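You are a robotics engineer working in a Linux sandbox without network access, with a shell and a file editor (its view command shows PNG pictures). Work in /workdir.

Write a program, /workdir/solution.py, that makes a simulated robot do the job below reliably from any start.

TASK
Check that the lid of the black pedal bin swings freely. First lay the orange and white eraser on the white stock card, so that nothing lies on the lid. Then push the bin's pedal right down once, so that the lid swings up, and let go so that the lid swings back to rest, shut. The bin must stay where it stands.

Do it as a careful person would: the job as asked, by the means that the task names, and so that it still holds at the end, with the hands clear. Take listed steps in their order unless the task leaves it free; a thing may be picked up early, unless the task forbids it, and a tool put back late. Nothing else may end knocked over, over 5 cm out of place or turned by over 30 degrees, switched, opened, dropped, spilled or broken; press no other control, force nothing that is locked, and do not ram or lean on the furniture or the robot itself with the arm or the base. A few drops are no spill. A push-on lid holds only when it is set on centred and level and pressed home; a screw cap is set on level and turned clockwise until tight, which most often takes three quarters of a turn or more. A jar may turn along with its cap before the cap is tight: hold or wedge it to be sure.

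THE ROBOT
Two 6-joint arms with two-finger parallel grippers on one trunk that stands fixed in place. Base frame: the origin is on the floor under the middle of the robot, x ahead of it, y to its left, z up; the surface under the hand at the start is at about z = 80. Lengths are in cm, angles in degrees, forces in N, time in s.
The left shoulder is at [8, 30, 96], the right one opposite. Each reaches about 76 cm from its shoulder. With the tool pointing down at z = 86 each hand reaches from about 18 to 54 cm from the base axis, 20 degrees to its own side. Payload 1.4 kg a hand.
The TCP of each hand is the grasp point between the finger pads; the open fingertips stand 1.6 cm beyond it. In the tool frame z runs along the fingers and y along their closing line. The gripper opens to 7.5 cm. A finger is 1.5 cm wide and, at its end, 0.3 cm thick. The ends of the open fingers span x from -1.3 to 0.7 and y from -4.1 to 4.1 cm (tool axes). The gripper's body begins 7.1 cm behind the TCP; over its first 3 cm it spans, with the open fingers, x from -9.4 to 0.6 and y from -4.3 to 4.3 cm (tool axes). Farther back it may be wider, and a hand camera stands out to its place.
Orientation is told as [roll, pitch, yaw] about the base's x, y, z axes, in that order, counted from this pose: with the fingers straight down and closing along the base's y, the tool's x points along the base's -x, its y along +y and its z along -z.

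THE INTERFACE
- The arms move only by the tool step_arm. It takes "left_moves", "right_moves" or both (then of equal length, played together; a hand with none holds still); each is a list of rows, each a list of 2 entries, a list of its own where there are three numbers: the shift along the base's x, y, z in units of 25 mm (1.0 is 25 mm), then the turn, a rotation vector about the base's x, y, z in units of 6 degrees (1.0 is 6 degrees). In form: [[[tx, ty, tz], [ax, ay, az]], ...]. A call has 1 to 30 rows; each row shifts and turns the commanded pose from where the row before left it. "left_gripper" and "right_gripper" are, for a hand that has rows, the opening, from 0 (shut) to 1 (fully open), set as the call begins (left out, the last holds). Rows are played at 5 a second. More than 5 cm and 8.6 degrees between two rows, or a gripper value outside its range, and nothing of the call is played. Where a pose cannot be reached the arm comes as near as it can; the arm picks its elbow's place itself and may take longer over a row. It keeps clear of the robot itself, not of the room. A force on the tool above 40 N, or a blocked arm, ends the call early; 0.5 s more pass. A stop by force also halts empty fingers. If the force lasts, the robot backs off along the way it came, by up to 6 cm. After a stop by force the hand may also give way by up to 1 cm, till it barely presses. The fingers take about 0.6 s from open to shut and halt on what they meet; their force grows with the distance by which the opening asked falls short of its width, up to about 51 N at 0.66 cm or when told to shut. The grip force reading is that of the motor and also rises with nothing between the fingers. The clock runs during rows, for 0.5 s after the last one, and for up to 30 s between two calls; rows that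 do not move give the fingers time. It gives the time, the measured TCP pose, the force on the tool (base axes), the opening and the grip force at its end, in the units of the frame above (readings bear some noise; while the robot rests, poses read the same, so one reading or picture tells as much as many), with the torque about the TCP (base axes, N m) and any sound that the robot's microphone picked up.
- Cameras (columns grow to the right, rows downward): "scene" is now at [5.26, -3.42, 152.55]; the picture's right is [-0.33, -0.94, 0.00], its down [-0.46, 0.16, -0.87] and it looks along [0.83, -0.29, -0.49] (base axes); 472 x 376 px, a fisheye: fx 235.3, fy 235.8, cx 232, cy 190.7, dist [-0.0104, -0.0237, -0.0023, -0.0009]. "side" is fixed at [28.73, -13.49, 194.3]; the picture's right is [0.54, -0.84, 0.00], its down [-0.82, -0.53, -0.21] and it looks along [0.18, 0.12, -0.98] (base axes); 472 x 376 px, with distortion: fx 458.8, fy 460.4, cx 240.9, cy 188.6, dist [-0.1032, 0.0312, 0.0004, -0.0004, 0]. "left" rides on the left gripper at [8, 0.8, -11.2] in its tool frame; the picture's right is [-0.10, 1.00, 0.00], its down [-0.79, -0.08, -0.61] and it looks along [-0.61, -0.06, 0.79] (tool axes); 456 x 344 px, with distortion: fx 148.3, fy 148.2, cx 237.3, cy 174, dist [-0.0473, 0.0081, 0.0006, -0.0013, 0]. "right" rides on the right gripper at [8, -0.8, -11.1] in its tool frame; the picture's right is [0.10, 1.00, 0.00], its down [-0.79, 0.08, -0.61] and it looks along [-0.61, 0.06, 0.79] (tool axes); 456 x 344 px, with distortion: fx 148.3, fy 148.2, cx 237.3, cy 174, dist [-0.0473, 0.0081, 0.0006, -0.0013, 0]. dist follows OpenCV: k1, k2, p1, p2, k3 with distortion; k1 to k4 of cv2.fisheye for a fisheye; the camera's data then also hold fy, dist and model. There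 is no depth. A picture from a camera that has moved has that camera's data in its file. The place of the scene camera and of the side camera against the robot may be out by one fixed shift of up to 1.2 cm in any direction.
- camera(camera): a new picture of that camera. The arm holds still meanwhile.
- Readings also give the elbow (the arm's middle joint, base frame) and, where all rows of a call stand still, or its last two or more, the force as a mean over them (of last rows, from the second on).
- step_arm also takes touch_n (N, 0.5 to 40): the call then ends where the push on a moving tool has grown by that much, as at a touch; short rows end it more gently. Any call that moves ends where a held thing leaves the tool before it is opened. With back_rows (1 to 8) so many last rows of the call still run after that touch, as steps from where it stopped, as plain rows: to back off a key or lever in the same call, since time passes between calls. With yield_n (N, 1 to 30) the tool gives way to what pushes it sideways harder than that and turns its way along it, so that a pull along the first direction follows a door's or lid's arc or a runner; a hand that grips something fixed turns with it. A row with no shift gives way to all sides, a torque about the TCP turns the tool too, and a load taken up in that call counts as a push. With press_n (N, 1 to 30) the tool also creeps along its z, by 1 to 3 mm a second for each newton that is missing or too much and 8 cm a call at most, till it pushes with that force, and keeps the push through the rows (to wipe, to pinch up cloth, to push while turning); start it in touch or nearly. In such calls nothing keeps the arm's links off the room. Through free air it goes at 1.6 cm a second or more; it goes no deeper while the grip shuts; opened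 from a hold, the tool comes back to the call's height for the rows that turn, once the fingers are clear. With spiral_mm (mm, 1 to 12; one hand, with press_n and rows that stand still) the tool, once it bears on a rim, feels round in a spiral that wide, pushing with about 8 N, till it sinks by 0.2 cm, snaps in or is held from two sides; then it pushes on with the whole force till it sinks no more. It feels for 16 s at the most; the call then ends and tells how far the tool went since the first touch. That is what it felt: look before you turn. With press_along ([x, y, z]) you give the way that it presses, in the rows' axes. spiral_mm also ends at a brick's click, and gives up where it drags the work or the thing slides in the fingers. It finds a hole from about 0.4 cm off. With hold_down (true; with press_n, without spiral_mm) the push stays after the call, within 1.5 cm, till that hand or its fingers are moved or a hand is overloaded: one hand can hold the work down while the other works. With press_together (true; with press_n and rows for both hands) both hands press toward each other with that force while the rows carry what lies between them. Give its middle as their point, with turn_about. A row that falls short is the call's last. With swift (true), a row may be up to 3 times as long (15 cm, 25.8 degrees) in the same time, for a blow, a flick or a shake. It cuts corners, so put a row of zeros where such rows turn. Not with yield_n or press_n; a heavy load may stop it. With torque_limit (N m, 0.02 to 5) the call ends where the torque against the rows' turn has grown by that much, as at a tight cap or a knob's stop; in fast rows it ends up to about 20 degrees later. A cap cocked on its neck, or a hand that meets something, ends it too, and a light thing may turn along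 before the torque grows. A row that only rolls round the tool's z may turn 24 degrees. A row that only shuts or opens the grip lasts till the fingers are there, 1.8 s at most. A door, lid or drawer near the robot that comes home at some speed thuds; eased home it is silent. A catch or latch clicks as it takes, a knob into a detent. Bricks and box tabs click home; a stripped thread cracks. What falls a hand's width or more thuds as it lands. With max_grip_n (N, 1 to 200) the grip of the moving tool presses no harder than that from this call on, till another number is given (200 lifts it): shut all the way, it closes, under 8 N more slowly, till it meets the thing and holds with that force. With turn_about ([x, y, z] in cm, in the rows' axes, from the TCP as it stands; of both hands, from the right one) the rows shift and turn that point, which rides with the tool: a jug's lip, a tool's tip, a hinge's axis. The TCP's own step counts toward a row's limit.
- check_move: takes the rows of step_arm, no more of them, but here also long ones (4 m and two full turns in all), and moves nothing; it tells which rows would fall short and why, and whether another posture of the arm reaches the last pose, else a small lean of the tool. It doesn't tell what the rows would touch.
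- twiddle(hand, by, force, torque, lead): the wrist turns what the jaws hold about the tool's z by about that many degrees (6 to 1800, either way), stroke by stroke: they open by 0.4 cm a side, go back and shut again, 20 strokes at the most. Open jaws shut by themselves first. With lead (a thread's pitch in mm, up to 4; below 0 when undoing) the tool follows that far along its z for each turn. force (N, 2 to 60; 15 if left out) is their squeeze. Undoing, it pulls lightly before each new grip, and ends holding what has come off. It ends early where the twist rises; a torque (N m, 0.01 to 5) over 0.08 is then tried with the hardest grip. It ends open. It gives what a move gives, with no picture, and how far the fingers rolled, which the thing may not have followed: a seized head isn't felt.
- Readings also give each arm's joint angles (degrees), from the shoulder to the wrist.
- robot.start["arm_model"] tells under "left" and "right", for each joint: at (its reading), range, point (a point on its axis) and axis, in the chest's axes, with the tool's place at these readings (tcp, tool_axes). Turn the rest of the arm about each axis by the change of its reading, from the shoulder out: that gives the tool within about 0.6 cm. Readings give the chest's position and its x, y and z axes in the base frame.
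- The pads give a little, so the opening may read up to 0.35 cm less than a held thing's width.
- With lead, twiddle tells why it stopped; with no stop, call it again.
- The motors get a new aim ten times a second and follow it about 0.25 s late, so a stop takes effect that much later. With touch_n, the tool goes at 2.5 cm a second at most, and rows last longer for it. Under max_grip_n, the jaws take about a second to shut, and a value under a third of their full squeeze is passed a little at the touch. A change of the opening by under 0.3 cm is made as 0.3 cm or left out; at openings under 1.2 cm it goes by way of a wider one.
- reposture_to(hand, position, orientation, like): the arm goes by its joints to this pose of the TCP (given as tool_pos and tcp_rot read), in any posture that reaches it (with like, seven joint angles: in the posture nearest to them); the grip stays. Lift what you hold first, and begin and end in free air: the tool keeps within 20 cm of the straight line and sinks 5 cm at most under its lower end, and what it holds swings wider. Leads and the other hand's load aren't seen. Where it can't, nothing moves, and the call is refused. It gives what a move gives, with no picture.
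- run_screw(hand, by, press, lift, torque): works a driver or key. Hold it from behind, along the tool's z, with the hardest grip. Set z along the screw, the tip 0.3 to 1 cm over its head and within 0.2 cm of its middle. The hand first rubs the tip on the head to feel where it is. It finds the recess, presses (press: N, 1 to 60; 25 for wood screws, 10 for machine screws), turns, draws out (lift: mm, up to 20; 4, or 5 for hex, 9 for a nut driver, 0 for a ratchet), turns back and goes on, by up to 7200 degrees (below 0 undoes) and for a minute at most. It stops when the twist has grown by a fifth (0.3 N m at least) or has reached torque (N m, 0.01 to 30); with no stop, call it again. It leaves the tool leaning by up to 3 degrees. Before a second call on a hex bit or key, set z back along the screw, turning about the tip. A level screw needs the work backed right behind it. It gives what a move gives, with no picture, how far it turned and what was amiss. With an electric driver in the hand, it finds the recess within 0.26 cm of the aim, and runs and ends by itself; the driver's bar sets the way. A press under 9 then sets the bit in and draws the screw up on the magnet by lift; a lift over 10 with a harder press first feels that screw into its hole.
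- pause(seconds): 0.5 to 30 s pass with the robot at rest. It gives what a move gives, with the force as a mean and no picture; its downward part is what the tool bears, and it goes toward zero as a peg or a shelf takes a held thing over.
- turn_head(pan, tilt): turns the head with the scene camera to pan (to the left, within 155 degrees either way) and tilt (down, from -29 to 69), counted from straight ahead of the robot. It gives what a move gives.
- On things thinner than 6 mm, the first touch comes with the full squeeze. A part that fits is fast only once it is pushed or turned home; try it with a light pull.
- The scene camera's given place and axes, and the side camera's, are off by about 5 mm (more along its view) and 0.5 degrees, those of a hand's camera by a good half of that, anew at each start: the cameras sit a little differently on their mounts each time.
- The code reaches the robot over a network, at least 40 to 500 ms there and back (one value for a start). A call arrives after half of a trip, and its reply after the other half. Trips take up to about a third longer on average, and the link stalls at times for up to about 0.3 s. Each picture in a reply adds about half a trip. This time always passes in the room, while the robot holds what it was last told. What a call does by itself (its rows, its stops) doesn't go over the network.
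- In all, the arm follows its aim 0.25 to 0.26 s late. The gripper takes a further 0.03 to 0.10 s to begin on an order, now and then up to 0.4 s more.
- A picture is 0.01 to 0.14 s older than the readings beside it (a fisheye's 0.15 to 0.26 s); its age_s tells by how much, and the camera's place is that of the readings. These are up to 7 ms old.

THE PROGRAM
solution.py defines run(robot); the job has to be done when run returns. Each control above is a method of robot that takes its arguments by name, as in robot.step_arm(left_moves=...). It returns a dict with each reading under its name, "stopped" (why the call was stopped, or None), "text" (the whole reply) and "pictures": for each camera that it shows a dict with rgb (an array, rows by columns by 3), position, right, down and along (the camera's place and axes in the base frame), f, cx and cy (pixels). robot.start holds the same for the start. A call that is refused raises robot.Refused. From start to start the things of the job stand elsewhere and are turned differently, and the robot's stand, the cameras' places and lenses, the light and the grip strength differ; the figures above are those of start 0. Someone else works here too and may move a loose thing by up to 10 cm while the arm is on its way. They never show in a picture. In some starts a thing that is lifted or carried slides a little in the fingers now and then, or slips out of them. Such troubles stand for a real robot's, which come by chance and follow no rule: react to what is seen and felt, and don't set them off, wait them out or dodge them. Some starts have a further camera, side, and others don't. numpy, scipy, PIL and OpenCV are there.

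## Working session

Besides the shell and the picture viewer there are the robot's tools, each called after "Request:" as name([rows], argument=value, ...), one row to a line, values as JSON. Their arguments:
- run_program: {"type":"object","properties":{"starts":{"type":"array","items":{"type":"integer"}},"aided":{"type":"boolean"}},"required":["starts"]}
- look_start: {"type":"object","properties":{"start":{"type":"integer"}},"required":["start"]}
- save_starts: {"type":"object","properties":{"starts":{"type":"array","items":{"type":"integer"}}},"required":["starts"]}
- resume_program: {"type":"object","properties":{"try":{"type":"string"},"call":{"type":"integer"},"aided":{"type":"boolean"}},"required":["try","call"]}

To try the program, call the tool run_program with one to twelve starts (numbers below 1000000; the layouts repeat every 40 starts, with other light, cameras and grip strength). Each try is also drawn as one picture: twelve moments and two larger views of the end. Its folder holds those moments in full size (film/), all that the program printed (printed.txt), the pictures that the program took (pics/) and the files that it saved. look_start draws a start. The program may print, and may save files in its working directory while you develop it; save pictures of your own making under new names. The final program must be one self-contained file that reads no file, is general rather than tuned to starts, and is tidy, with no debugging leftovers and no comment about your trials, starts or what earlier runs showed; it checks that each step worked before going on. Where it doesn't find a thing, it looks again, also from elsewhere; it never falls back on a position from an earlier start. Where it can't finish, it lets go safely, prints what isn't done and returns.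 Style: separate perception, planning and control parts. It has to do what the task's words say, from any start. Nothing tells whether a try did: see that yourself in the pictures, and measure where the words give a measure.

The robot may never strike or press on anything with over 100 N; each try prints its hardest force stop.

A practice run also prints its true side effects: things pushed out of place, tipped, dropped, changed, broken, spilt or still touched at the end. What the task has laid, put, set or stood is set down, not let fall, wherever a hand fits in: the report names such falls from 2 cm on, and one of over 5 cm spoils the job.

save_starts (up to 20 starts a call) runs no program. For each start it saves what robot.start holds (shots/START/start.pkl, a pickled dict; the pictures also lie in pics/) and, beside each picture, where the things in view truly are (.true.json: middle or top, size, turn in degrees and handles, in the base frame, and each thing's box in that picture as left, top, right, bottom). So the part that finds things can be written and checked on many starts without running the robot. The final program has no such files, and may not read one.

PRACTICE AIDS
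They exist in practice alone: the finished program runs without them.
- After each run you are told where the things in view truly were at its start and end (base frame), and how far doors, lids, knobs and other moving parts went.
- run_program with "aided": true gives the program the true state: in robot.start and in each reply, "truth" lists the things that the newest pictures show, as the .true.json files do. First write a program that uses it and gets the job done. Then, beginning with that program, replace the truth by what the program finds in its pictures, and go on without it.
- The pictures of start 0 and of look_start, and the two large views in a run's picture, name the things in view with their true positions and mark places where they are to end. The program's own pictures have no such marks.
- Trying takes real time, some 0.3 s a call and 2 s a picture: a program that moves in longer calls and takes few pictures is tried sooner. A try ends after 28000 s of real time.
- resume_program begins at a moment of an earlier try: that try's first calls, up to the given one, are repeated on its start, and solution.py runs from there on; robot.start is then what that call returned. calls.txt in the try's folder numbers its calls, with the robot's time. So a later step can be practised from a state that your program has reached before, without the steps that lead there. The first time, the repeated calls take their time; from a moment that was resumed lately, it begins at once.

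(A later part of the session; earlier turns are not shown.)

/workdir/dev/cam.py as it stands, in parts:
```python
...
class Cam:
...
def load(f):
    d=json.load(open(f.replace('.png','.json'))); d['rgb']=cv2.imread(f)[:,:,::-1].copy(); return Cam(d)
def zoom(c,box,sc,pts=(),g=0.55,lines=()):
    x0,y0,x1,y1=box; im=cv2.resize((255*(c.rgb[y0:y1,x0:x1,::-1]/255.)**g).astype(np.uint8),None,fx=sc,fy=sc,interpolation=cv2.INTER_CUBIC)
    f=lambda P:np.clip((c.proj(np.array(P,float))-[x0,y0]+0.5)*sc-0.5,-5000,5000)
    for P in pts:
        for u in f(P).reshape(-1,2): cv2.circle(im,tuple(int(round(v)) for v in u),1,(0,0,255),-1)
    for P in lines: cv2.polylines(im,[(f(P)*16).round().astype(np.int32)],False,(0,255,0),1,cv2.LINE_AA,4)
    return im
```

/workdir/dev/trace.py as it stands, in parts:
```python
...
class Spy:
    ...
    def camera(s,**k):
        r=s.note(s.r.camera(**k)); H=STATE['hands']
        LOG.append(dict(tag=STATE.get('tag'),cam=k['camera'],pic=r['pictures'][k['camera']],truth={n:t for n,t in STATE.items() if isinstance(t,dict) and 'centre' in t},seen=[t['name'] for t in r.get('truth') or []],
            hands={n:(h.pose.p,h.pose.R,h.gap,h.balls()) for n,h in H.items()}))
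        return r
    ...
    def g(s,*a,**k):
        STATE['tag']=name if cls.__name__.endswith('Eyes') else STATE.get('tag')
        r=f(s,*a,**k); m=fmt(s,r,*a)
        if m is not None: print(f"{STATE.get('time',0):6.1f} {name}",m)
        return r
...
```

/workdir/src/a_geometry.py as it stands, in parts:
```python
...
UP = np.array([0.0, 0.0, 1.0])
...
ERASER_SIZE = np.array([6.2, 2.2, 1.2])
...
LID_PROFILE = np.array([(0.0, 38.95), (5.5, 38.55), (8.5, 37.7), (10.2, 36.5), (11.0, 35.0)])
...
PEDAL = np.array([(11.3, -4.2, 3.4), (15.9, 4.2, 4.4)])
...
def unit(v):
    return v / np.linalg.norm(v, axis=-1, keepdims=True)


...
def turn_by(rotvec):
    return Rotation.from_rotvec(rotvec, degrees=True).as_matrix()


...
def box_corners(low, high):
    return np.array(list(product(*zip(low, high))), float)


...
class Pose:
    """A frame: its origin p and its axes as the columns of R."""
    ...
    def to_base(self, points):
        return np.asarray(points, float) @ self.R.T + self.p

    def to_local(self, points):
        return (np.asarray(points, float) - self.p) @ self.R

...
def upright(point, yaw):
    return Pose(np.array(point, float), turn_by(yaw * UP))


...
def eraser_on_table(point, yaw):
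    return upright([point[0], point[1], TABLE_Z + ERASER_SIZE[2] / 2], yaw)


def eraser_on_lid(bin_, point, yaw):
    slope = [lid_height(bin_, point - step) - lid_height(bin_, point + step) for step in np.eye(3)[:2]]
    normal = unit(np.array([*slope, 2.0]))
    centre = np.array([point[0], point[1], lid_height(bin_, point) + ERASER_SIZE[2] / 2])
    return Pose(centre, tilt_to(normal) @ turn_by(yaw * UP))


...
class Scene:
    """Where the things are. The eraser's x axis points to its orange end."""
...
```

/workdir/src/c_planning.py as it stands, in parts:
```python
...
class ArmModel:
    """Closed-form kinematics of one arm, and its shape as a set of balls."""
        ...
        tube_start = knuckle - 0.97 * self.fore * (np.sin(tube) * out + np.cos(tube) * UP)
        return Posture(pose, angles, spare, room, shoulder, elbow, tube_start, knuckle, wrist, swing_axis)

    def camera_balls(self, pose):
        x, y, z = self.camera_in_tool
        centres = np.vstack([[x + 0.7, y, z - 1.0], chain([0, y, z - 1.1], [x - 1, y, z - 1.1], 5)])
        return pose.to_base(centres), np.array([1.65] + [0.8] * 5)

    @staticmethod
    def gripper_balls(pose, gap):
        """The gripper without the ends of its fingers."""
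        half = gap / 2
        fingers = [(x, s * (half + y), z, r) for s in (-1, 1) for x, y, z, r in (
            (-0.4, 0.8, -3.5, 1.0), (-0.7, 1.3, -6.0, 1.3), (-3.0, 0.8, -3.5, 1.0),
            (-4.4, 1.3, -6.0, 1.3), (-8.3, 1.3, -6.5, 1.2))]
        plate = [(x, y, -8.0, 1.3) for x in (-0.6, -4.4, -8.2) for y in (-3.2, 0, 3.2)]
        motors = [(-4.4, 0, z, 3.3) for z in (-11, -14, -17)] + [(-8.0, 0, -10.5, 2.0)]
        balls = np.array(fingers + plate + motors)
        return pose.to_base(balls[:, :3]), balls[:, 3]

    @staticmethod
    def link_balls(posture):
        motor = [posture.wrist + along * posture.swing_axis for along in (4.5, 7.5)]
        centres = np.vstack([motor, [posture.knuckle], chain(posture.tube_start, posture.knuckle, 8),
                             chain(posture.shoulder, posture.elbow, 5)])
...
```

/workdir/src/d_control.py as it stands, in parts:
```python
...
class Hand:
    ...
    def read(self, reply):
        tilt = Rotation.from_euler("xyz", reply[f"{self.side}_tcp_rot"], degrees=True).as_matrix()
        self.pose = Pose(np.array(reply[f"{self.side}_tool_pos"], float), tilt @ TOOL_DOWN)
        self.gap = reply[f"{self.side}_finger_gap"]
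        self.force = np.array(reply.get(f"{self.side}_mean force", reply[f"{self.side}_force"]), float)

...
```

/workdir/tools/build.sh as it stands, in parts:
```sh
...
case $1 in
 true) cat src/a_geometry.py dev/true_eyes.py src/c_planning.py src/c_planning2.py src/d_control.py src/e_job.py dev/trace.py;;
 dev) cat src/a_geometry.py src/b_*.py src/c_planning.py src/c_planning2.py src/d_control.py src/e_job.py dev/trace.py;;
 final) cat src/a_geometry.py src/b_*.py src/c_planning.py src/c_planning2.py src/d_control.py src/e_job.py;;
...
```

Request:
run_program(starts=[0,4], aided=true)

```text
start 0: the program ran to its end; ended at 150 s after 87 calls; force stops 0; side effects: none; picture: runs/008_start0/film.png
truly, at the start (base frame, cm): eraser middle [58.0, -8.6, 119.4], turned 155.0 degrees; stock card middle [57.1, 16.0, 80.0], turned -111.0 degrees; pedal middle [46.5, -10.0, 83.9], turned to -0.0 degrees (shut 0.0, open 6.0); pedal bin middle [60.0, -10.0, 97.2], turned -90.0 degrees; sponge middle [68.0, 33.0, 81.6]; rubber stamp middle [68.0, -38.0, 83.9], turned -90.0 degrees; spray bottle middle [67.5, 48.0, 93.5], turned -70.0 degrees; ink pad middle [77.0, -29.0, 80.8], turned -90.0 degrees; spray bottle trigger middle [66.2, 51.4, 102.5], turned to -0.0 degrees (shut 0.0, open 20.0); pedal bin lid middle [59.9, -10.0, 116.3], turned to -0.0 degrees (shut 0.0, open 94.0)
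truly, at the end (base frame, cm): eraser middle [57.0, 14.2, 80.7], turned 164.0 degrees; stock card middle [57.8, 16.4, 80.0], turned -109.0 degrees; pedal middle [46.5, -10.0, 83.9], turned to -0.0 degrees (shut 0.0, open 6.0); pedal bin middle [60.0, -10.0, 97.2], turned -90.0 degrees; pedal bin lid middle [59.9, -10.0, 116.3], turned to -0.0 degrees (shut 0.0, open 94.0); spray bottle trigger middle [66.2, 51.4, 102.5], turned to -0.0 degrees (shut 0.0, open 20.0); sponge middle [68.0, 33.0, 81.6]; rubber stamp middle [68.0, -38.0, 83.9], turned -90.0 degrees; spray bottle middle [67.5, 48.0, 93.5], turned -70.0 degrees
truly, parts that move: pedal turns from 0 (shut) to 6 (open) degrees: -0 at the start, -0 to 6.5 on the way, -0 at the end; spray bottle trigger turns from 0 (shut) to 20 (open) degrees: -0 at the start, -0 to -0 on the way, -0 at the end; pedal bin lid turns from 0 (shut) to 94 (open) degrees: -0 at the start, -0 to 23.9 on the way, -0 at the end
19.2 ] lag[ 0.1 -0.3  0.3] F[ 4. -4.  5.] gap 7.5 E[58.0, -8.6, 119.4] y155.0 t4
  23.9 grip (0.0,) gap 2.13 E[57.4, -9.3, 119.4] y156.0 t4
  23.9 close_on left c0.8 h-25 l83 s0.8 W [ 57.3  -8.3 119.4]
  26.4 rise gap 2.13 E[54.4, -7.7, 124.9] y156.0 t3
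  32.2 look_at_card card [57.1 16.  80. ] y-111 E[56.5, 13.2, 90.0] y163.0 t40
  37.7 grip (0.0, 5) gap 2.16 E[56.8, 13.5, 83.7] y164.0 t40
  48.7 land -0.08 [57.86 13.57 81.44] lag[ 1.5 -0.6  2.5] F[-2.  1.  6.] gap 2.18 E[57.7, 13.3, 80.7] y163.0 t0
  51.1 grip (np.float64(0.6933333333333334),) gap 5.17 E[57.7, 13.3, 80.7] y163.0 t0
  51.1 release_on h-18 l42 c2.0 [56.4 13.9 81.5] E[57.7, 13.3, 80.7] y163.0 t0
  53.9 rise gap 5.17 E[57.7, 13.3, 80.7] y163.0 t0
  57.1 survey bin [ 60. -10.  80.] y180 card [57.1 16.  80. ] y-110 er [57.7 13.3 80.6] y163
  57.1 choose_grasp left c0.0 h-17 l36 s0.8 W [58.  13.2 81.6] skew 0
  61.0 look_at_eraser bin [ 60. -10.  80.] y180 er [57.7 13.3 80.6] y163 E[57.7, 13.3, 80.7] y163.0 t0
  62.9 look_at_eraser bin [ 60. -10.  80.] y180 er [57.7 13.3 80.6] y163 E[57.7, 13.3, 80.7] y163.0 t0
  71.9 land -0.13 [58.34 13.04 81.46] lag[ 0.7 -0.1  1.5] F[-1.  1.  4.] gap 7.46 E[58.0, 13.2, 80.7] y164.0 t0
  76.4 grip (0.0,) gap 2.11 E[58.0, 12.8, 80.7] y164.0 t0
  76.4 close_on left c0.0 h-17 l36 s0.8 W [58.  13.2 81.6]
  79.2 rise gap 2.11 E[57.8, 12.8, 86.2] y164.0 t2
  80.5 look_at_card card [57.8 16.6 80. ] y-109 E[56.1, 13.5, 87.2] y164.0 t2
  86.2 grip (0.0, 5) gap 2.16 E[56.7, 14.3, 81.5] y165.0 t2
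  91.5 land -0.12 [57.65 14.43 81.47] lag[ 0.5 -0.2  1. ] F[ 0. -1.  2.] gap 2.16 E[57.1, 14.3, 80.7] y165.0 t1
  94.0 grip (np.float64(0.6933333333333334),) gap 5.15 E[57.1, 14.2, 80.7] y165.0 t0
  94.0 release_on h-17 l36 c0.8 [57.3 14.4 81.6] E[57.1, 14.2, 80.7] y165.0 t0
  96.6 rise gap 5.15 E[57.0, 14.2, 80.7] y164.0 t0
  99.8 survey bin [ 60. -10.  80.] y180 card [57.8 16.4 80. ] y-109 er [57.  14.2 80.6] y164
 104.8 look_at_pedal bin [ 60. -10.  80.] y180
 108.5 look_at_pedal bin [ 60. -10.  80.] y180
 117.4 land 0.41 [45.22 -9.87 86.31] lag[0.1 0.1 1.4] F[0. 3. 7.] gap 0.0 E[57.0, 14.2, 80.7] y164.0 t0
   !! 128.6 None click []
 132.9 press 2.78 [45.2  -9.78 83.53] lag[0.  0.1 4.2] F[-7.  1. 19.] gap 0.0 pedal 6.5
 132.9 lid_is_up True
   !! 140.0 None thud []
 148.5 lid_is_up False
 148.5 survey bin [ 60. -10.  80.] y180 card [57.8 16.4 80. ] y-109 er [57.  14.2 80.6] y164
Done: the eraser lies on the card, and the lid swung up and fell shut again.
time 148.5 calls 72

start 4: the program ran to its end; ended at 286 s after 162 calls; force stops 1, the hardest at 40 N; side effects: none; picture: runs/008_start4/film.png
truly, at the start (base frame, cm): eraser middle [54.7, -12.1, 119.4], turned -77.0 degrees; stock card middle [57.4, 18.9, 80.0], turned -9.0 degrees; pedal middle [41.5, -10.0, 83.9], turned to -0.0 degrees (shut 0.0, open 6.0); sponge middle [63.0, 33.0, 81.6]; rubber stamp middle [63.0, -38.0, 83.9], turned -90.0 degrees; pedal bin middle [55.0, -10.0, 97.2], turned -90.0 degrees; spray bottle middle [62.5, 48.0, 93.5], turned -70.0 degrees; ink pad middle [72.0, -29.0, 80.8], turned -90.0 degrees; spray bottle trigger middle [61.2, 51.4, 102.5], turned to -0.0 degrees (shut 0.0, open 20.0); pedal bin lid middle [54.9, -10.0, 116.3],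 turned to -0.0 degrees (shut 0.0, open 94.0); microfibre cloth middle [81.2, 37.7, 81.9], its own corners [[85.3, 48.1, 80.3], [90.8, 35.3, 80.3], [73.9, 30.5, 80.3], [81.5, 43.3, 84.5]], 32% lying open; price card middle [80.3, 15.0, 84.4], turned -90.0 degrees; label roll middle [83.0, -29.0, 83.1], turned -90.0 degrees; print key middle [71.2, -61.6, 85.2], slid to -0.0 (shut 0.0, open 0.3)
truly, at the end (base frame, cm): eraser middle [60.1, 19.2, 80.7], turned -12.0 degrees; stock card middle [59.0, 19.2, 80.0], turned -8.0 degrees; pedal middle [41.5, -10.0, 83.9], turned to -0.0 degrees (shut 0.0, open 6.0); pedal bin middle [55.0, -10.0, 97.2], turned -90.0 degrees; pedal bin lid middle [54.9, -10.0, 116.3], turned to -0.0 degrees (shut 0.0, open 94.0); rubber stamp middle [63.0, -38.0, 83.9], turned -90.0 degrees; ink pad middle [72.0, -29.0, 80.8], turned -90.0 degrees
truly, parts that move: pedal turns from 0 (shut) to 6 (open) degrees: -0 at the start, -0 to 6.5 on the way, -0 at the end; spray bottle trigger turns from 0 (shut) to 20 (open) degrees: -0 at the start, -0 to -0 on the way, -0 at the end; pedal bin lid turns from 0 (shut) to 94 (open) degrees: -0 at the start, -0 to 56.4 on the way, -0 at the end; print key slides from 0 (shut) to 3 (open) mm: -0 at the start, -0 to -0 on the way, -0 at the end
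4
 162.0 grip (0.0,) gap 6.14 E[54.6, -11.9, 119.5] y-77.0 t3
 162.0 close_on right c1.6 h13 l62 s1.0 L [ 54.6 -12.4 120. ]
 165.2 rise gap 6.08 E[44.6, -14.2, 124.6] y-77.0 t41
 176.8 grip (0.0, 5) gap 6.14 E[47.8, 15.0, 81.0] y-42.0 t19
 183.5 land 0.78 [48.54 16.07 82.3 ] lag[1.1 0.8 2.9] F[-0.  0.  4.] gap 6.14 E[48.1, 15.5, 80.7] y-42.0 t2
   !! 184.7 stopped in row 1 (right hand): the force on the tool passed its limit at 40 N (the readings are from after the stop); the commanded pose is now the measured one None []
Trying again: the right arm stopped: stopped in row 1 (right hand): the force on the tool passed its limit at 40 N (the readings are from after the stop); the commanded pose is now the measured one.
 190.0 survey bin [ 55. -10.  80.] y180 card [57.4 18.9 80. ] y-9 er [48.1 15.6 80.6] y-42
 190.0 choose_grasp left c0.1 h-42 l36 s0.8 W [48.3 15.4 81.6] skew 0
 193.7 look_at_eraser bin [ 55. -10.  80.] y180 er [48.1 15.6 80.6] y-42 E[48.1, 15.6, 80.6] y-42.0 t0
 195.7 look_at_eraser bin [ 55. -10.  80.] y180 er [48.1 15.6 80.6] y-42 E[48.1, 15.6, 80.6] y-42.0 t0
 203.8 land 0.87 [49.02 15.18 82.46] lag[ 1.1 -0.5  1.6] F[-2.  1.  6.] gap 7.5 E[48.1, 15.6, 80.6] y-42.0 t0
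 208.6 grip (0.0,) gap 2.11 E[49.0, 16.5, 80.6] y-41.0 t0
 208.6 close_on left c0.1 h-42 l36 s0.8 W [48.3 15.4 81.6]
 211.2 rise gap 2.11 E[48.7, 16.4, 85.9] y-42.0 t8
 213.6 look_at_card card [58.3 18.7 80. ] y-8 E[56.8, 18.7, 86.3] y-13.0 t7
 221.9 grip (0.0, 5) gap 2.14 E[58.2, 18.8, 80.7] y-11.0 t2
 228.5 land 0.95 [60.43 18.3  82.54] lag[ 2.6 -1.3  4.1] F[-2. -1.  9.] gap 2.14 E[59.9, 18.7, 80.7] y-12.0 t0
 230.9 grip (np.float64(0.6933333333333334),) gap 5.15 E[60.2, 19.1, 80.7] y-12.0 t0
 230.9 release_on h-12 l36 c0.0 [58.6 18.6 81.6] E[60.2, 19.1, 80.7] y-12.0 t0
 234.0 rise gap 5.15 E[60.1, 19.2, 80.7] y-12.0 t0
 237.2 survey bin [ 55. -10.  80.] y180 card [59.  19.2 80. ] y-8 er [60.1 19.2 80.6] y-12
 242.3 look_at_pedal bin [ 55. -10.  80.] y180
 245.9 look_at_pedal bin [ 55. -10.  80.] y180
 255.1 land 1.00 [ 40.19 -10.03  86.91] lag[ 0.2 -0.3  1.6] F[ 2. -6.  7.] gap 0.0 E[60.1, 19.2, 80.7] y-12.0 t0
   !! 270.6 None click []
 274.9 press 2.83 [ 40.06 -10.14  84.08] lag[ 0.1 -0.4  5.7] F[-3. -3. 18.] gap 0.0 pedal 6.5
 274.9 lid_is_up True
   !! 282.1 None thud []
The hands aren't back: the left arm finds no clear way.
Not done: push the pedal right down and let go; see the lid shut and the eraser in place (the left arm finds no clear way).
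time 285.9 calls 132
```

```bash
cd /workdir; head -48 runs/008_start4/printed.txt | cut -c1-170 | grep -v survey
```

```text
   6.7 choose_grasp left c2.1 h-41 l83 s-1.1 W [ 53.2  -9.8 119.6] skew 36
  11.6 look_at_eraser bin [ 55. -10.  80.] y180 er [ 54.7 -12.1 119.4] y-77 E[54.7, -12.1, 119.4] y-77.0 t4
  13.8 look_at_eraser bin [ 55. -10.  80.] y180 er [ 54.7 -12.1 119.4] y-77 E[54.7, -12.1, 119.4] y-77.0 t4
  21.8 land 2.06 [ 53.66 -10.44 121.7 ] lag[ 0.3 -0.1  3.1] F[ 4. -3.  6.] gap 7.5 E[54.7, -12.1, 119.4] y-77.0 t4
  25.1 rise gap 7.5 E[54.7, -12.1, 119.4] y-77.0 t4
Trying again: a finger came down on the eraser.
  29.5 choose_grasp left c2.5 h-59 l86 s-1.1 W [ 53.7  -9.6 119.6] skew 18
  34.5 look_at_eraser bin [ 55. -10.  80.] y180 er [ 54.7 -12.1 119.4] y-77 E[54.7, -12.1, 119.4] y-77.0 t4
  36.7 look_at_eraser bin [ 55. -10.  80.] y180 er [ 54.7 -12.1 119.4] y-77 E[54.7, -12.1, 119.4] y-77.0 t4
  44.7 land 2.06 [ 53.81  -9.91 121.71] lag[ 0.3 -0.1  2.9] F[ 5. -4.  6.] gap 7.5 E[54.7, -12.1, 119.4] y-77.0 t4
  47.9 rise gap 7.5 E[54.7, -12.1, 119.4] y-77.0 t4
Trying again: a finger came down on the eraser.
  52.4 choose_grasp left c2.6 h-41 l83 s-1.1 W [ 53.2  -9.8 119.6] skew 36
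  57.4 look_at_eraser bin [ 55. -10.  80.] y180 er [ 54.7 -12.1 119.4] y-77 E[54.7, -12.1, 119.4] y-77.0 t4
  59.8 look_at_eraser bin [ 55. -10.  80.] y180 er [ 54.7 -12.2 119.4] y-77 E[54.7, -12.2, 119.4] y-77.0 t4
  67.7 land 2.12 [ 53.38 -10.14 121.75] lag[ 0.3 -0.1  2.8] F[ 7. -6.  9.] gap 7.5 E[54.7, -12.2, 119.4] y-77.0 t4
  71.2 rise gap 7.5 E[54.7, -12.2, 119.4] y-77.0 t4
Trying again: a finger came down on the eraser.
  75.6 choose_grasp left c3.1 h-59 l86 s-1.1 W [ 53.7  -9.7 119.6] skew 18
  80.6 look_at_eraser bin [ 55. -10.  80.] y180 er [ 54.7 -12.2 119.4] y-77 E[54.7, -12.2, 119.4] y-77.0 t4
  82.7 look_at_eraser bin [ 55. -10.  80.] y180 er [ 54.7 -12.2 119.4] y-77 E[54.7, -12.2, 119.4] y-77.0 t4
  90.7 land 2.03 [ 53.83  -9.98 121.68] lag[ 0.2 -0.1  2.8] F[ 4. -3.  5.] gap 7.5 E[54.7, -12.2, 119.4] y-77.0 t4
  93.9 rise gap 7.5 E[54.7, -12.2, 119.4] y-77.0 t4
Trying again: a finger came down on the eraser.
  98.4 choose_grasp left c3.1 h-41 l83 s-1.1 W [ 53.2  -9.9 119.6] skew 36
 103.6 look_at_eraser bin [ 55. -10.  80.] y180 er [ 54.7 -12.2 119.4] y-77 E[54.7, -12.2, 119.4] y-77.0 t4
 105.9 look_at_eraser bin [ 55. -10.  80.] y180 er [ 54.7 -12.2 119.4] y-77 E[54.7, -12.2, 119.4] y-77.0 t4
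 113.9 land 2.09 [ 53.43 -10.44 121.72] lag[ 0.2 -0.3  2.9] F[ 4. -3.  6.] gap 7.5 E[54.7, -12.2, 119.4] y-77.0 t4
 117.2 rise gap 7.5 E[54.7, -12.2, 119.4] y-77.0 t4
Trying again: a finger came down on the eraser.
 121.7 choose_grasp left c3.6 h-59 l86 s-1.1 W [ 53.7  -9.7 119.6] skew 18
 126.7 look_at_eraser bin [ 55. -10.  80.] y180 er [ 54.7 -12.2 119.4] y-77 E[54.7, -12.2, 119.4] y-77.0 t4
 128.8 look_at_eraser bin [ 55. -10.  80.] y180 er [ 54.7 -12.2 119.4] y-77 E[54.7, -12.2, 119.4] y-77.0 t4
 136.9 land 2.06 [ 53.83 -10.13 121.71] lag[ 0.2 -0.2  2.7] F[ 4. -3.  6.] gap 7.5 E[54.8, -12.3, 119.4] y-77.0 t4
 140.2 rise gap 7.5 E[54.8, -12.3, 119.4] y-77.0 t4
Trying again: a finger came down on the eraser.
 144.6 choose_grasp right c1.6 h13 l62 s1.0 L [ 54.6 -12.4 120. ] skew -90
 148.8 look_at_eraser bin [ 55. -10.  80.] y180 er [ 54.8 -12.3 119.4] y-77 E[54.8, -12.3, 119.4] y-77.0 t4
 152.0 look_at_eraser bin [ 55. -10.  80.] y180 er [ 54.8 -12.3 119.4] y-77 E[54.8, -12.3, 119.4] y-77.0 t4
 159.0 land -0.43 [ 54.95 -12.2  119.54] lag[ 0.3  0.  -0.1] F[6. 2. 5.] gap 7.5 E[54.8, -12.3, 119.4] y-77.0 t4
 162.0 grip (0.0,) gap 6.14 E[54.6, -11.9, 119.5] y-77.0 t3
```

View /workdir/runs/008_start0/film.png

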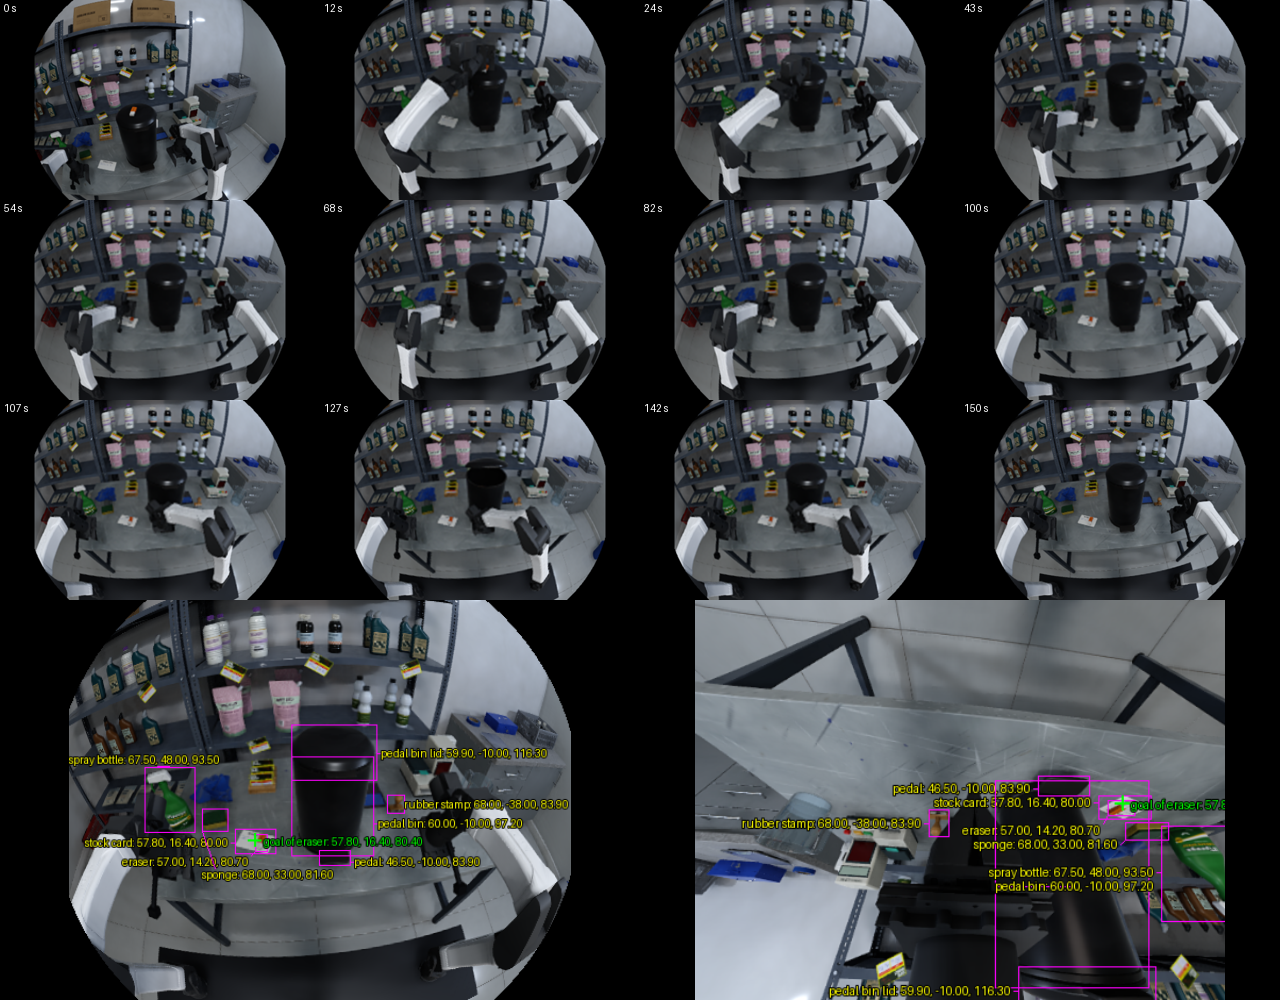

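```bash
cd /workdir; cat > tools/ov.py <<'EOF'
import sys,pickle; sys.path.insert(0,'dev')
exec(open('src/a_geometry.py').read())
from cam import *
L=pickle.load(open(sys.argv[1]+'/log.pkl','rb'))
if len(sys.argv)==2:
    print([(i,l['tag'][-6:],l['cam'][0]) for i,l in enumerate(L)]); sys.exit()
ims=[]
for i in map(int,sys.argv[2:]):
    l=L[i]; t=l['truth']; e=t['eraser']
    c=Cam(l['pic']); E=upright(e['centre'],e['yaw']); C=E.to_base(box_corners(-ERASER_SIZE/2,ERASER_SIZE/2))
    b=np.array(t['pedal bin']['centre'])*[1,1,0]+[0,0,80];a=np.linspace(0,2*np.pi,60)
    pts=[b+np.c_[r*np.cos(a),r*np.sin(a),z+0*a] for r,z in [*LID_PROFILE,(11,0)]]
    k=t['stock card']; K=upright(k['centre'],k['yaw']).to_base(np.array([[1,1,0],[1,-1,0],[-1,-1,0],[-1,1,0],[1,1,0]])*[6.35,3.8,0])
    P=upright(b,180).to_base(box_corners(*PEDAL))
    ims.append(zoom(c,(0,0,456,344),1.3,pts,g=0.6,lines=[C[[0,1,3,2,0,4,5,7,6,4]],C[[1,5]],C[[3,7]],C[[2,6]],K,P[[1,3,7,5,1]]]))
while len(ims)%3: ims.append(ims[0]*0)
cv2.imwrite('view/g.png',np.vstack([np.hstack(ims[i:i+3]) for i in range(0,len(ims),3)]))
EOF
python3 tools/ov.py runs/008_start4; python3 tools/ov.py runs/008_start4 1 2 20 22 24 27
```

```text
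[(0, 'survey', 's'), (1, 'eraser', 'l'), (2, 'eraser', 'l'), (3, 'survey', 's'), (4, 'eraser', 'l'), (5, 'eraser', 'l'), (6, 'survey', 's'), (7, 'eraser', 'l'), (8, 'eraser', 'l'), (9, 'survey', 's'), (10, 'eraser', 'l'), (11, 'eraser', 'l'), (12, 'survey', 's'), (13, 'eraser', 'l'), (14, 'eraser', 'l'), (15, 'survey', 's'), (16, 'eraser', 'l'), (17, 'eraser', 'l'), (18, 'survey', 's'), (19, 'eraser', 'r'), (20, 'eraser', 'r'), (21, 'survey', 's'), (22, 'eraser', 'l'), (23, 'eraser', 'l'), (24, 't_card', 'l'), (25, 'survey', 's'), (26, '_pedal', 'l'), (27, '_pedal', 'l'), (28, '_is_up', 's')]
```

View /workdir/view/g.png

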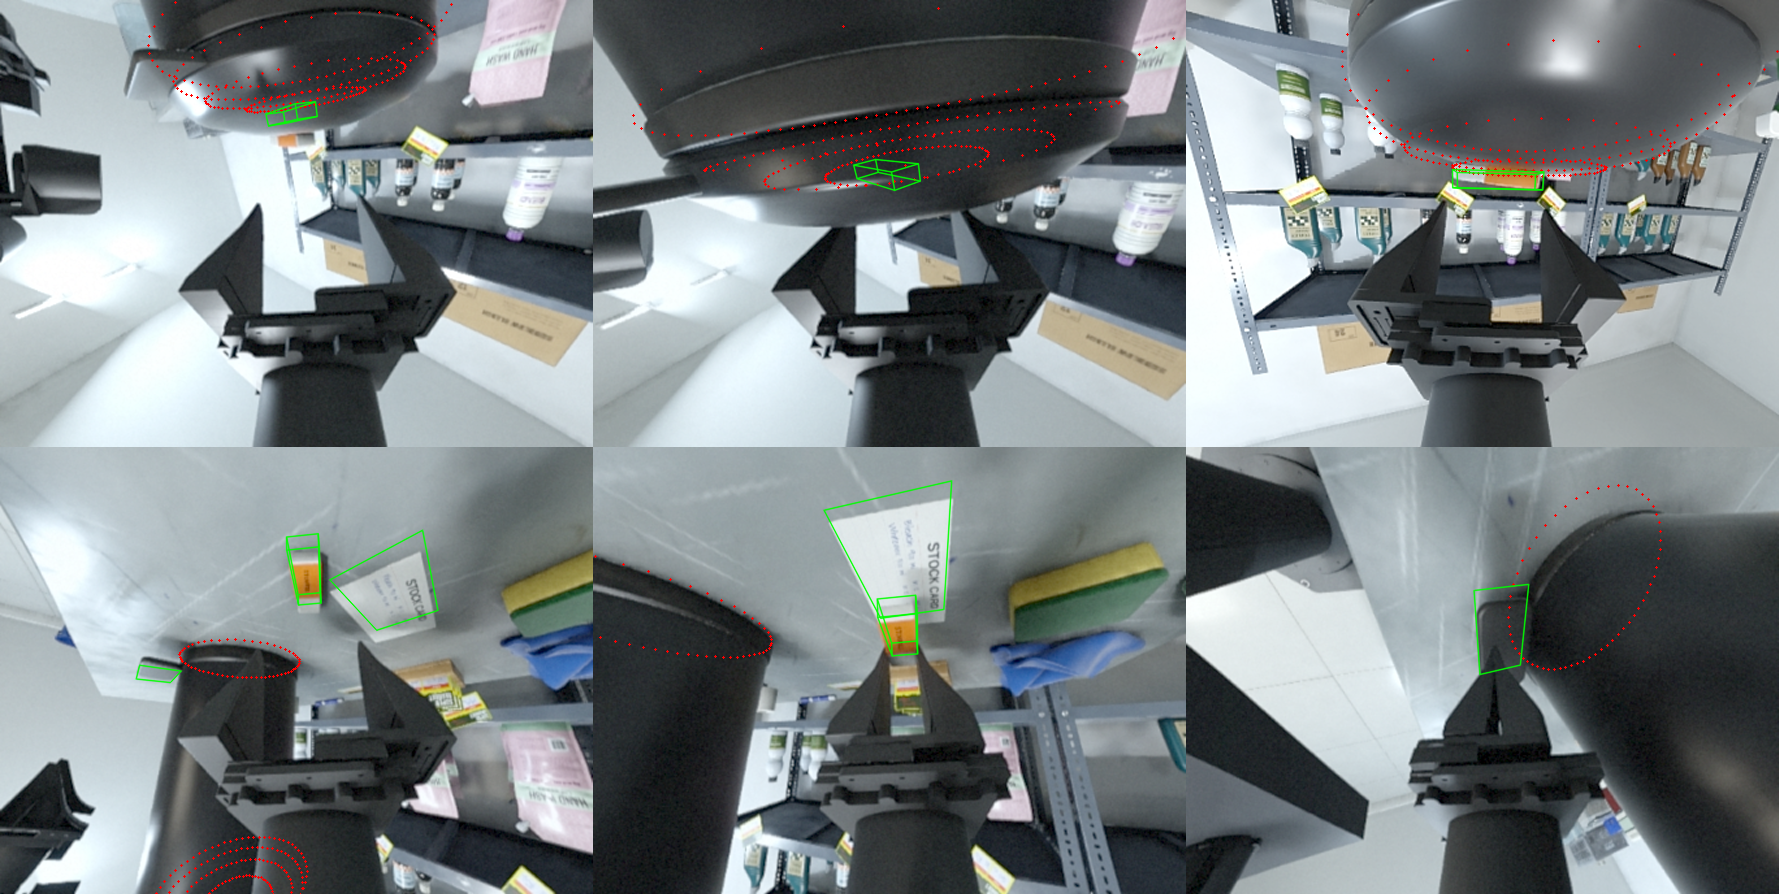

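```bash
cd /workdir; cat > src/b_1fit.py <<'EOF'


# ======================================================================================
# Perception
# ======================================================================================


class View:
    """One picture with its camera. Its layers tell how dark, white and orange each pixel is."""

    def __init__(self, picture, arm_balls):
        left, _, right = np.linalg.svd(np.array([picture[axis] for axis in ("right", "down", "along")]).T)
        self.pose = Pose(np.array(picture["position"], float), left @ right)
        self.focal = np.array([picture["f"], picture.get("fy", picture["f"])])
        self.centre = np.array([picture["cx"], picture["cy"]])
        self.fisheye = picture.get("model") == "fisheye"
        self.dist = np.zeros(5)
        self.dist[:len(picture.get("dist", []))] = picture.get("dist", [])
        rgb = cv2.GaussianBlur(np.asarray(picture["rgb"], np.float32), (0, 0), 0.6)
        red, green, blue = rgb.transpose(2, 0, 1)
        self.red = red
        self.layers = {"dark": -np.log(rgb.mean(axis=2) + 12),
                       "white": 2 * np.log(rgb.min(axis=2) + 40),
                       "orange": np.clip(np.minimum((red - green) / 0.42, (green - blue) / 0.35), 0, None) / 150}
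        self.open = self.uncovered(*arm_balls)

    def uncovered(self, centres, radii, step=4):
        """1 where no part of an arm shows, else 0."""
        rows, columns = self.red.shape
        grid = np.stack(np.meshgrid(np.arange(0, columns, step), np.arange(0, rows, step)), axis=-1)
        offsets = centres - self.pose.p
        distances = np.linalg.norm(offsets, axis=1)
        apart = distances > radii + 1.5
        edge = np.sqrt(distances[apart] ** 2 - radii[apart] ** 2)
        covered = (self.rays(grid + (step - 1) / 2) @ offsets[apart].T > edge).any(axis=-1)
        return np.kron(~covered, np.ones((step, step), np.float32))[:rows, :columns]

    def bend(self, angle):
        """How far from the picture's middle, in focal lengths, a ray at this angle to the axis shows."""
        k = self.dist
        if self.fisheye:
            return angle * np.polyval([*k[3::-1], 1], angle ** 2)
        return np.tan(angle) * np.polyval([k[4], k[1], k[0], 1], np.tan(angle) ** 2)

    def project(self, points):
        local = self.pose.to_local(points)
        aside = np.hypot(local[..., 0], local[..., 1]) + 1e-9
        angle = np.minimum(np.arctan2(aside, local[..., 2]), WIDEST_RAY)
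        return self.centre + self.focal * local[..., :2] * (self.bend(angle) / aside)[..., None]

    def rays(self, pixels):
        flat = (np.asarray(pixels, float) - self.centre) / self.focal
        aside = np.linalg.norm(flat, axis=-1, keepdims=True) + 1e-9
        angles = np.linspace(0, WIDEST_RAY, 400)
        angle = np.interp(aside, self.bend(angles), angles)
        return np.concatenate([flat / aside * np.sin(angle), np.cos(angle)], axis=-1) @ self.pose.R.T

    def at_height(self, pixel, z):
        ray = self.rays(pixel)
        return self.pose.p + ray * (z - self.pose.p[2]) / min(ray[2], -0.02)

    @staticmethod
    def sample(layer, pixels):
        return ndimage.map_coordinates(layer, [pixels[..., 1], pixels[..., 0]], order=1, mode="nearest")

    def shows(self, pixels):
        inside = ((pixels > 2) & (pixels < np.array(self.red.shape[::-1]) - 3)).all(axis=-1)
        within_lens = np.linalg.norm((pixels - self.centre) / self.focal, axis=-1) < self.bend(WIDEST_RAY) - 0.03
        return inside & within_lens & (self.sample(self.open, pixels) > 0.5)


class Solid:
    """A convex shape that stands out in one layer of a picture, but for any faces left out."""

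    def __init__(self, corners, layer, samples, left_out=None):
        hull = ConvexHull(corners)
        self.layer, self.samples, self.planes = layer, samples, hull.equations
        self.triangles, self.neighbours = hull.points[hull.simplices], hull.neighbors.copy()
        sides = np.diff(self.triangles, axis=1)
        clockwise = (np.cross(sides[:, 0], sides[:, 1]) * self.planes[:, :3]).sum(1) < 0
        self.triangles[clockwise] = self.triangles[clockwise, ::-1]
        self.neighbours[clockwise] = self.neighbours[clockwise, ::-1]
        self.counted = ~left_out(self.planes[:, :3]) if left_out else np.ones(len(self.planes), bool)

    def outline(self, eye):
        """Points spread evenly round the shape as seen from the eye, and the outline's way at each."""
        facing = (self.planes[:, :3] @ eye + self.planes[:, 3] > 0) & self.counted
        face, corner = np.nonzero(facing[:, None] & ~facing[self.neighbours])
        if not len(face):
            return np.zeros((0, 3)), np.zeros((0, 3))
        starts, ends = self.triangles[face, (corner + 1) % 3], self.triangles[face, (corner + 2) % 3]
        lengths = np.linalg.norm(unit(ends - eye) - unit(starts - eye), axis=1) + 1e-9
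        passed = np.cumsum(lengths)
        marks = (np.arange(self.samples) + 0.5) / self.samples * passed[-1]
        edge = np.searchsorted(passed, marks)
        way = (ends - starts)[edge]
        return ends[edge] - way * ((passed[edge] - marks) / lengths[edge])[:, None], unit(way)

    def hides(self, eye, points, reach=1.0):
        """Which of the lines from the eye to the points, drawn out by reach, meet the shape."""
        height = self.planes[:, :3] @ eye + self.planes[:, 3]
        approach = (eye - points) @ self.planes[:, :3].T
        crossing = height / np.where(approach == 0, 1e-9, approach)
        enters = np.where(approach >= 0, crossing, 0).max(axis=1, initial=0)
        return enters < np.where(approach < 0, crossing, reach).min(axis=1, initial=reach)


@dataclass(frozen=True)
class Outline:
    """Points on a thing's outline in its own frame, the way along it, and the layer that shows each."""
    points: np.ndarray
    ways: np.ndarray
    layers: np.ndarray

    @staticmethod
    def of(solids, pose, view, behind=None):
        """Solids of one layer merge where they overlap; behind is a bin that may hide the thing."""
        eye, parts = pose.to_local(view.pose.p), []
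        for solid in solids:
            points, ways = solid.outline(eye)
            keep = np.ones(len(points), bool)
            for other in solids:
                if other is not solid and other.layer == solid.layer:
                    keep &= ~other.hides(eye, points, reach=1e3)
            for other in BIN if behind else ():
                keep &= ~other.hides(behind.to_local(view.pose.p), behind.to_local(pose.to_base(points) + 0.25 * UP))
            parts.append((points[keep], ways[keep], np.full(keep.sum(), solid.layer)))
        return Outline(*map(np.concatenate, zip(*parts)))

    def in_picture(self, view, pose, shifts=np.zeros(3)):
        """The points' pixels and outward normals, with the thing at the pose, shifted in many ways at once."""
        points = pose.to_base(self.points) + shifts[..., None, :]
        pixels = view.project(points)
        along = unit(view.project(points + 0.05 * self.ways @ pose.R.T) - pixels + 1e-12)
        return pixels, along[..., ::-1] * [-1, 1]

    def steps(self, view, pixels, normals, width):
        """How much more each point's layer shows just inside than just outside."""
        steps = np.zeros(pixels.shape[:-1])
        for name in set(self.layers):
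            mine = self.layers == name
            inner, outer = (view.sample(view.layers[name], (pixels + side * width * normals)[..., mine, :])
                            for side in (-1, 1))
            steps[..., mine] = inner - outer
        return steps

    def contrast(self, view, pose, width, shifts=np.zeros(3)):
        """From 0 to 1: how well the picture bears out the outline. Parts not in view count a little."""
        pixels, normals = self.in_picture(view, pose, shifts)
        steps = np.clip(self.steps(view, pixels, normals, width) / CLEAR_STEP, -0.5, 1)
        shown = view.shows(pixels)
        return (steps * shown).sum(-1) / (shown.sum(-1) + 0.15 * (~shown).sum(-1) + 1e-9)


def fit(view, solids, pose, slack, reaches, anchor=None, behind=None):
    """Moves a thing till its outline lies on edges of the picture.

    slack holds how far it may be off along and about x, y and z (about the anchor), and reaches
    how many pixels to look for edges, round after round.
    """
    anchor = pose.p if anchor is None else anchor

    def moved(change):
        turn = turn_by(change[3:] * slack[3:])
        return Pose(anchor + turn @ (pose.p - anchor) + change[:3] * slack[:3], turn @ pose.R)

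    change = np.zeros(6)
    for reach in reaches:
        outline = Outline.of(solids, moved(change), view, behind)
        pixels, normals = outline.in_picture(view, moved(change))
        offsets = np.arange(-reach, reach + 0.1, 0.25)
        steps = outline.steps(view, pixels + offsets[:, None, None] * normals, normals, 0.9)
        best = (steps * (1 - 0.4 * (offsets[:, None] / reach) ** 2)).argmax(axis=0)
        near_best = np.clip(steps - 0.6 * steps[best, np.arange(len(best))], 0, None)
        near_best *= np.abs(offsets[:, None] - offsets[best]) < 2
        misses = (near_best * offsets[:, None]).sum(0) / (near_best.sum(0) + 1e-9)
        trust = np.clip(steps.max(axis=0) / (0.5 * CLEAR_STEP) - 0.25, 0, 1) * view.shows(pixels)
        slopes = np.array([((outline.in_picture(view, moved(change + 0.01 * axis))[0] - pixels) * normals).sum(1)
                           for axis in np.eye(6)]).T / 0.01
        step = np.zeros(6)
        for scale in (reach, 0.5 * reach, 0.3 * reach, 0.3 * reach):
            weights = EDGE_WEIGHT * trust / (1 + ((misses - slopes @ step) / scale) ** 2) ** 2
            weighted = slopes.T * weights
            step = np.linalg.solve(weighted @ slopes + np.eye(6), weighted @ misses - change)
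        change += step
    return moved(change)


def support(view, solids, pose, behind=None):
    return float(Outline.of(solids, pose, view, behind).contrast(view, pose, 1.6))


def grid(*axes):
    return np.array(list(product(*axes)), float)


def peaks(scores, places, count, apart):
    """The indices of the best scores whose places lie apart."""
    scores, found = scores.copy(), []
    while len(found) < count and scores.max() > 0:
        found.append(int(scores.argmax()))
        scores[np.linalg.norm(places - places[found[-1]], axis=1) < apart] = 0
    return found
EOF
python3 - <<'EOF'
s=open('/workdir/src/b_1fit.py').read()
s=s.replace('''

class View:''','''
WIDEST_RAY = 1.15
CLEAR_STEP = 0.5
EDGE_WEIGHT = 0.4


class View:''',1)
open('/workdir/src/b_1fit.py','w').write(s)
EOF
cat > tools/env.py <<'EOF'
import sys,pickle,glob,time,json; sys.path[:0]=['dev','tools']
for f in ['src/a_geometry.py']+sorted(glob.glob('src/b_*.py'))+['src/c_planning.py','src/c_planning2.py']: exec(compile(open(f).read(),f,'exec'))
np.set_printoptions(precision=2,suppress=True,linewidth=170)
def logs(pat,cam=None,tag=None):
    for f in sorted(glob.glob(f'runs/{pat}/log.pkl')):
        for i,l in enumerate(pickle.load(open(f,'rb'))):
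            if 'hands' in l and (cam is None or l['cam'] in cam) and (tag is None or l['tag'] in tag): l['id']=f.split('/')[1]+f':{i}'; yield l
def view_of(l):
    B=[h[3] for h in l['hands'].values()]
    for p,R,gap,_ in l['hands'].values(): B.append(ArmModel.finger_balls(Pose(p,R),gap))
    return View(l['pic'],(np.vstack([b[0] for b in B]),np.concatenate([b[1] for b in B])))
def true_scene(t):
    b=t['pedal bin']['centre']; B=upright([b[0],b[1],80],t['pedal bin']['yaw']-90); e=t['eraser']; c=t['stock card']; p=np.array(e['centre'])
    return Scene(B,upright(c['centre'],c['yaw']),eraser_on_lid(B,p,e['yaw']) if p[2]>100 else eraser_on_table(p,e['yaw']))
def draw(l,v,items,sc=2,box=None,g=0.6,text=''):
    rgb=l['pic']['rgb']; x0,y0,x1,y1=box or (0,0,rgb.shape[1],rgb.shape[0])
    pad=cv2.copyMakeBorder((rgb*(0.6+0.4*v.open[...,None])).astype(np.uint8),200,200,200,200,0)
    im=cv2.resize((255*(pad[y0+200:y1+200,x0+200:x1+200,::-1]/255.)**g).astype(np.uint8),None,fx=sc,fy=sc,interpolation=cv2.INTER_CUBIC)
    for solids,pose,col in items:
        if pose is None: continue
        for u in (Outline.of(solids,pose,v).in_picture(v,pose)[0]-[x0,y0]+0.5)*sc-0.5:
            if np.abs(u).max()<4000: cv2.circle(im,tuple(int(round(a*8)) for a in u),8,col,-1,cv2.LINE_AA,3)
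    cv2.putText(im,text or l['id'],(3,12),0,0.45,(0,255,255),1)
    return im
def sheet(ims,nc,out='view/g.png'):
    H=max(i.shape[0] for i in ims);W=max(i.shape[1] for i in ims)
    ims=[cv2.copyMakeBorder(i,0,H-i.shape[0],0,W-i.shape[1],0) for i in ims]
    while len(ims)%nc: ims.append(ims[0]*0)
    cv2.imwrite(out,np.vstack([np.hstack(ims[i:i+nc]) for i in range(0,len(ims),nc)]))
EOF
python3 - <<'EOF'
s=open('/workdir/src/c_planning.py').read()
s=s.replace('''    @staticmethod
    def link_balls''','''    @staticmethod
    def finger_balls(pose, gap):
        """The ends of the fingers."""
        balls = np.array([(x, s * (gap / 2 + y), z, r) for s in (-1, 1) for x, y, z, r in (
            (0.0, 0.3, 1.1, 0.6), (-0.2, 0.5, 0.0, 0.8), (-0.3, 0.7, -1.6, 1.0))])
        return pose.to_base(balls[:, :3]), balls[:, 3]

    @staticmethod
    def link_balls''')
open('/workdir/src/c_planning.py','w').write(s)
EOF
python3 - <<'EOF'
import json,glob
for c in('scene','side','left'):
    import numpy as np
    D=[json.load(open(f)) for f in glob.glob(f'/workdir/shots/*/pics/000_{c}.json')]
    print(c,len(D),{d.get('model') for d in D},np.ptp([d['f'] for d in D]),np.min([d['f'] for d in D]),np.min([d['dist'] for d in D],0),np.max([d['dist'] for d in D],0))
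EOF
```

```text
scene 30 {'fisheye'} 0.0 235.3 [-0.0104 -0.0237 -0.0023 -0.0009] [-0.0104 -0.0237 -0.0023 -0.0009]
side 30 {'radial'} 118.19999999999999 340.6 [-0.1032  0.0312  0.0004 -0.0004  0.    ] [-0.1032  0.0312  0.0004 -0.0004  0.    ]
left 30 {'radial'} 0.0 148.3 [-0.0473  0.0081  0.0006 -0.0013  0.    ] [-0.0473  0.0081  0.0006 -0.0013  0.    ]
```

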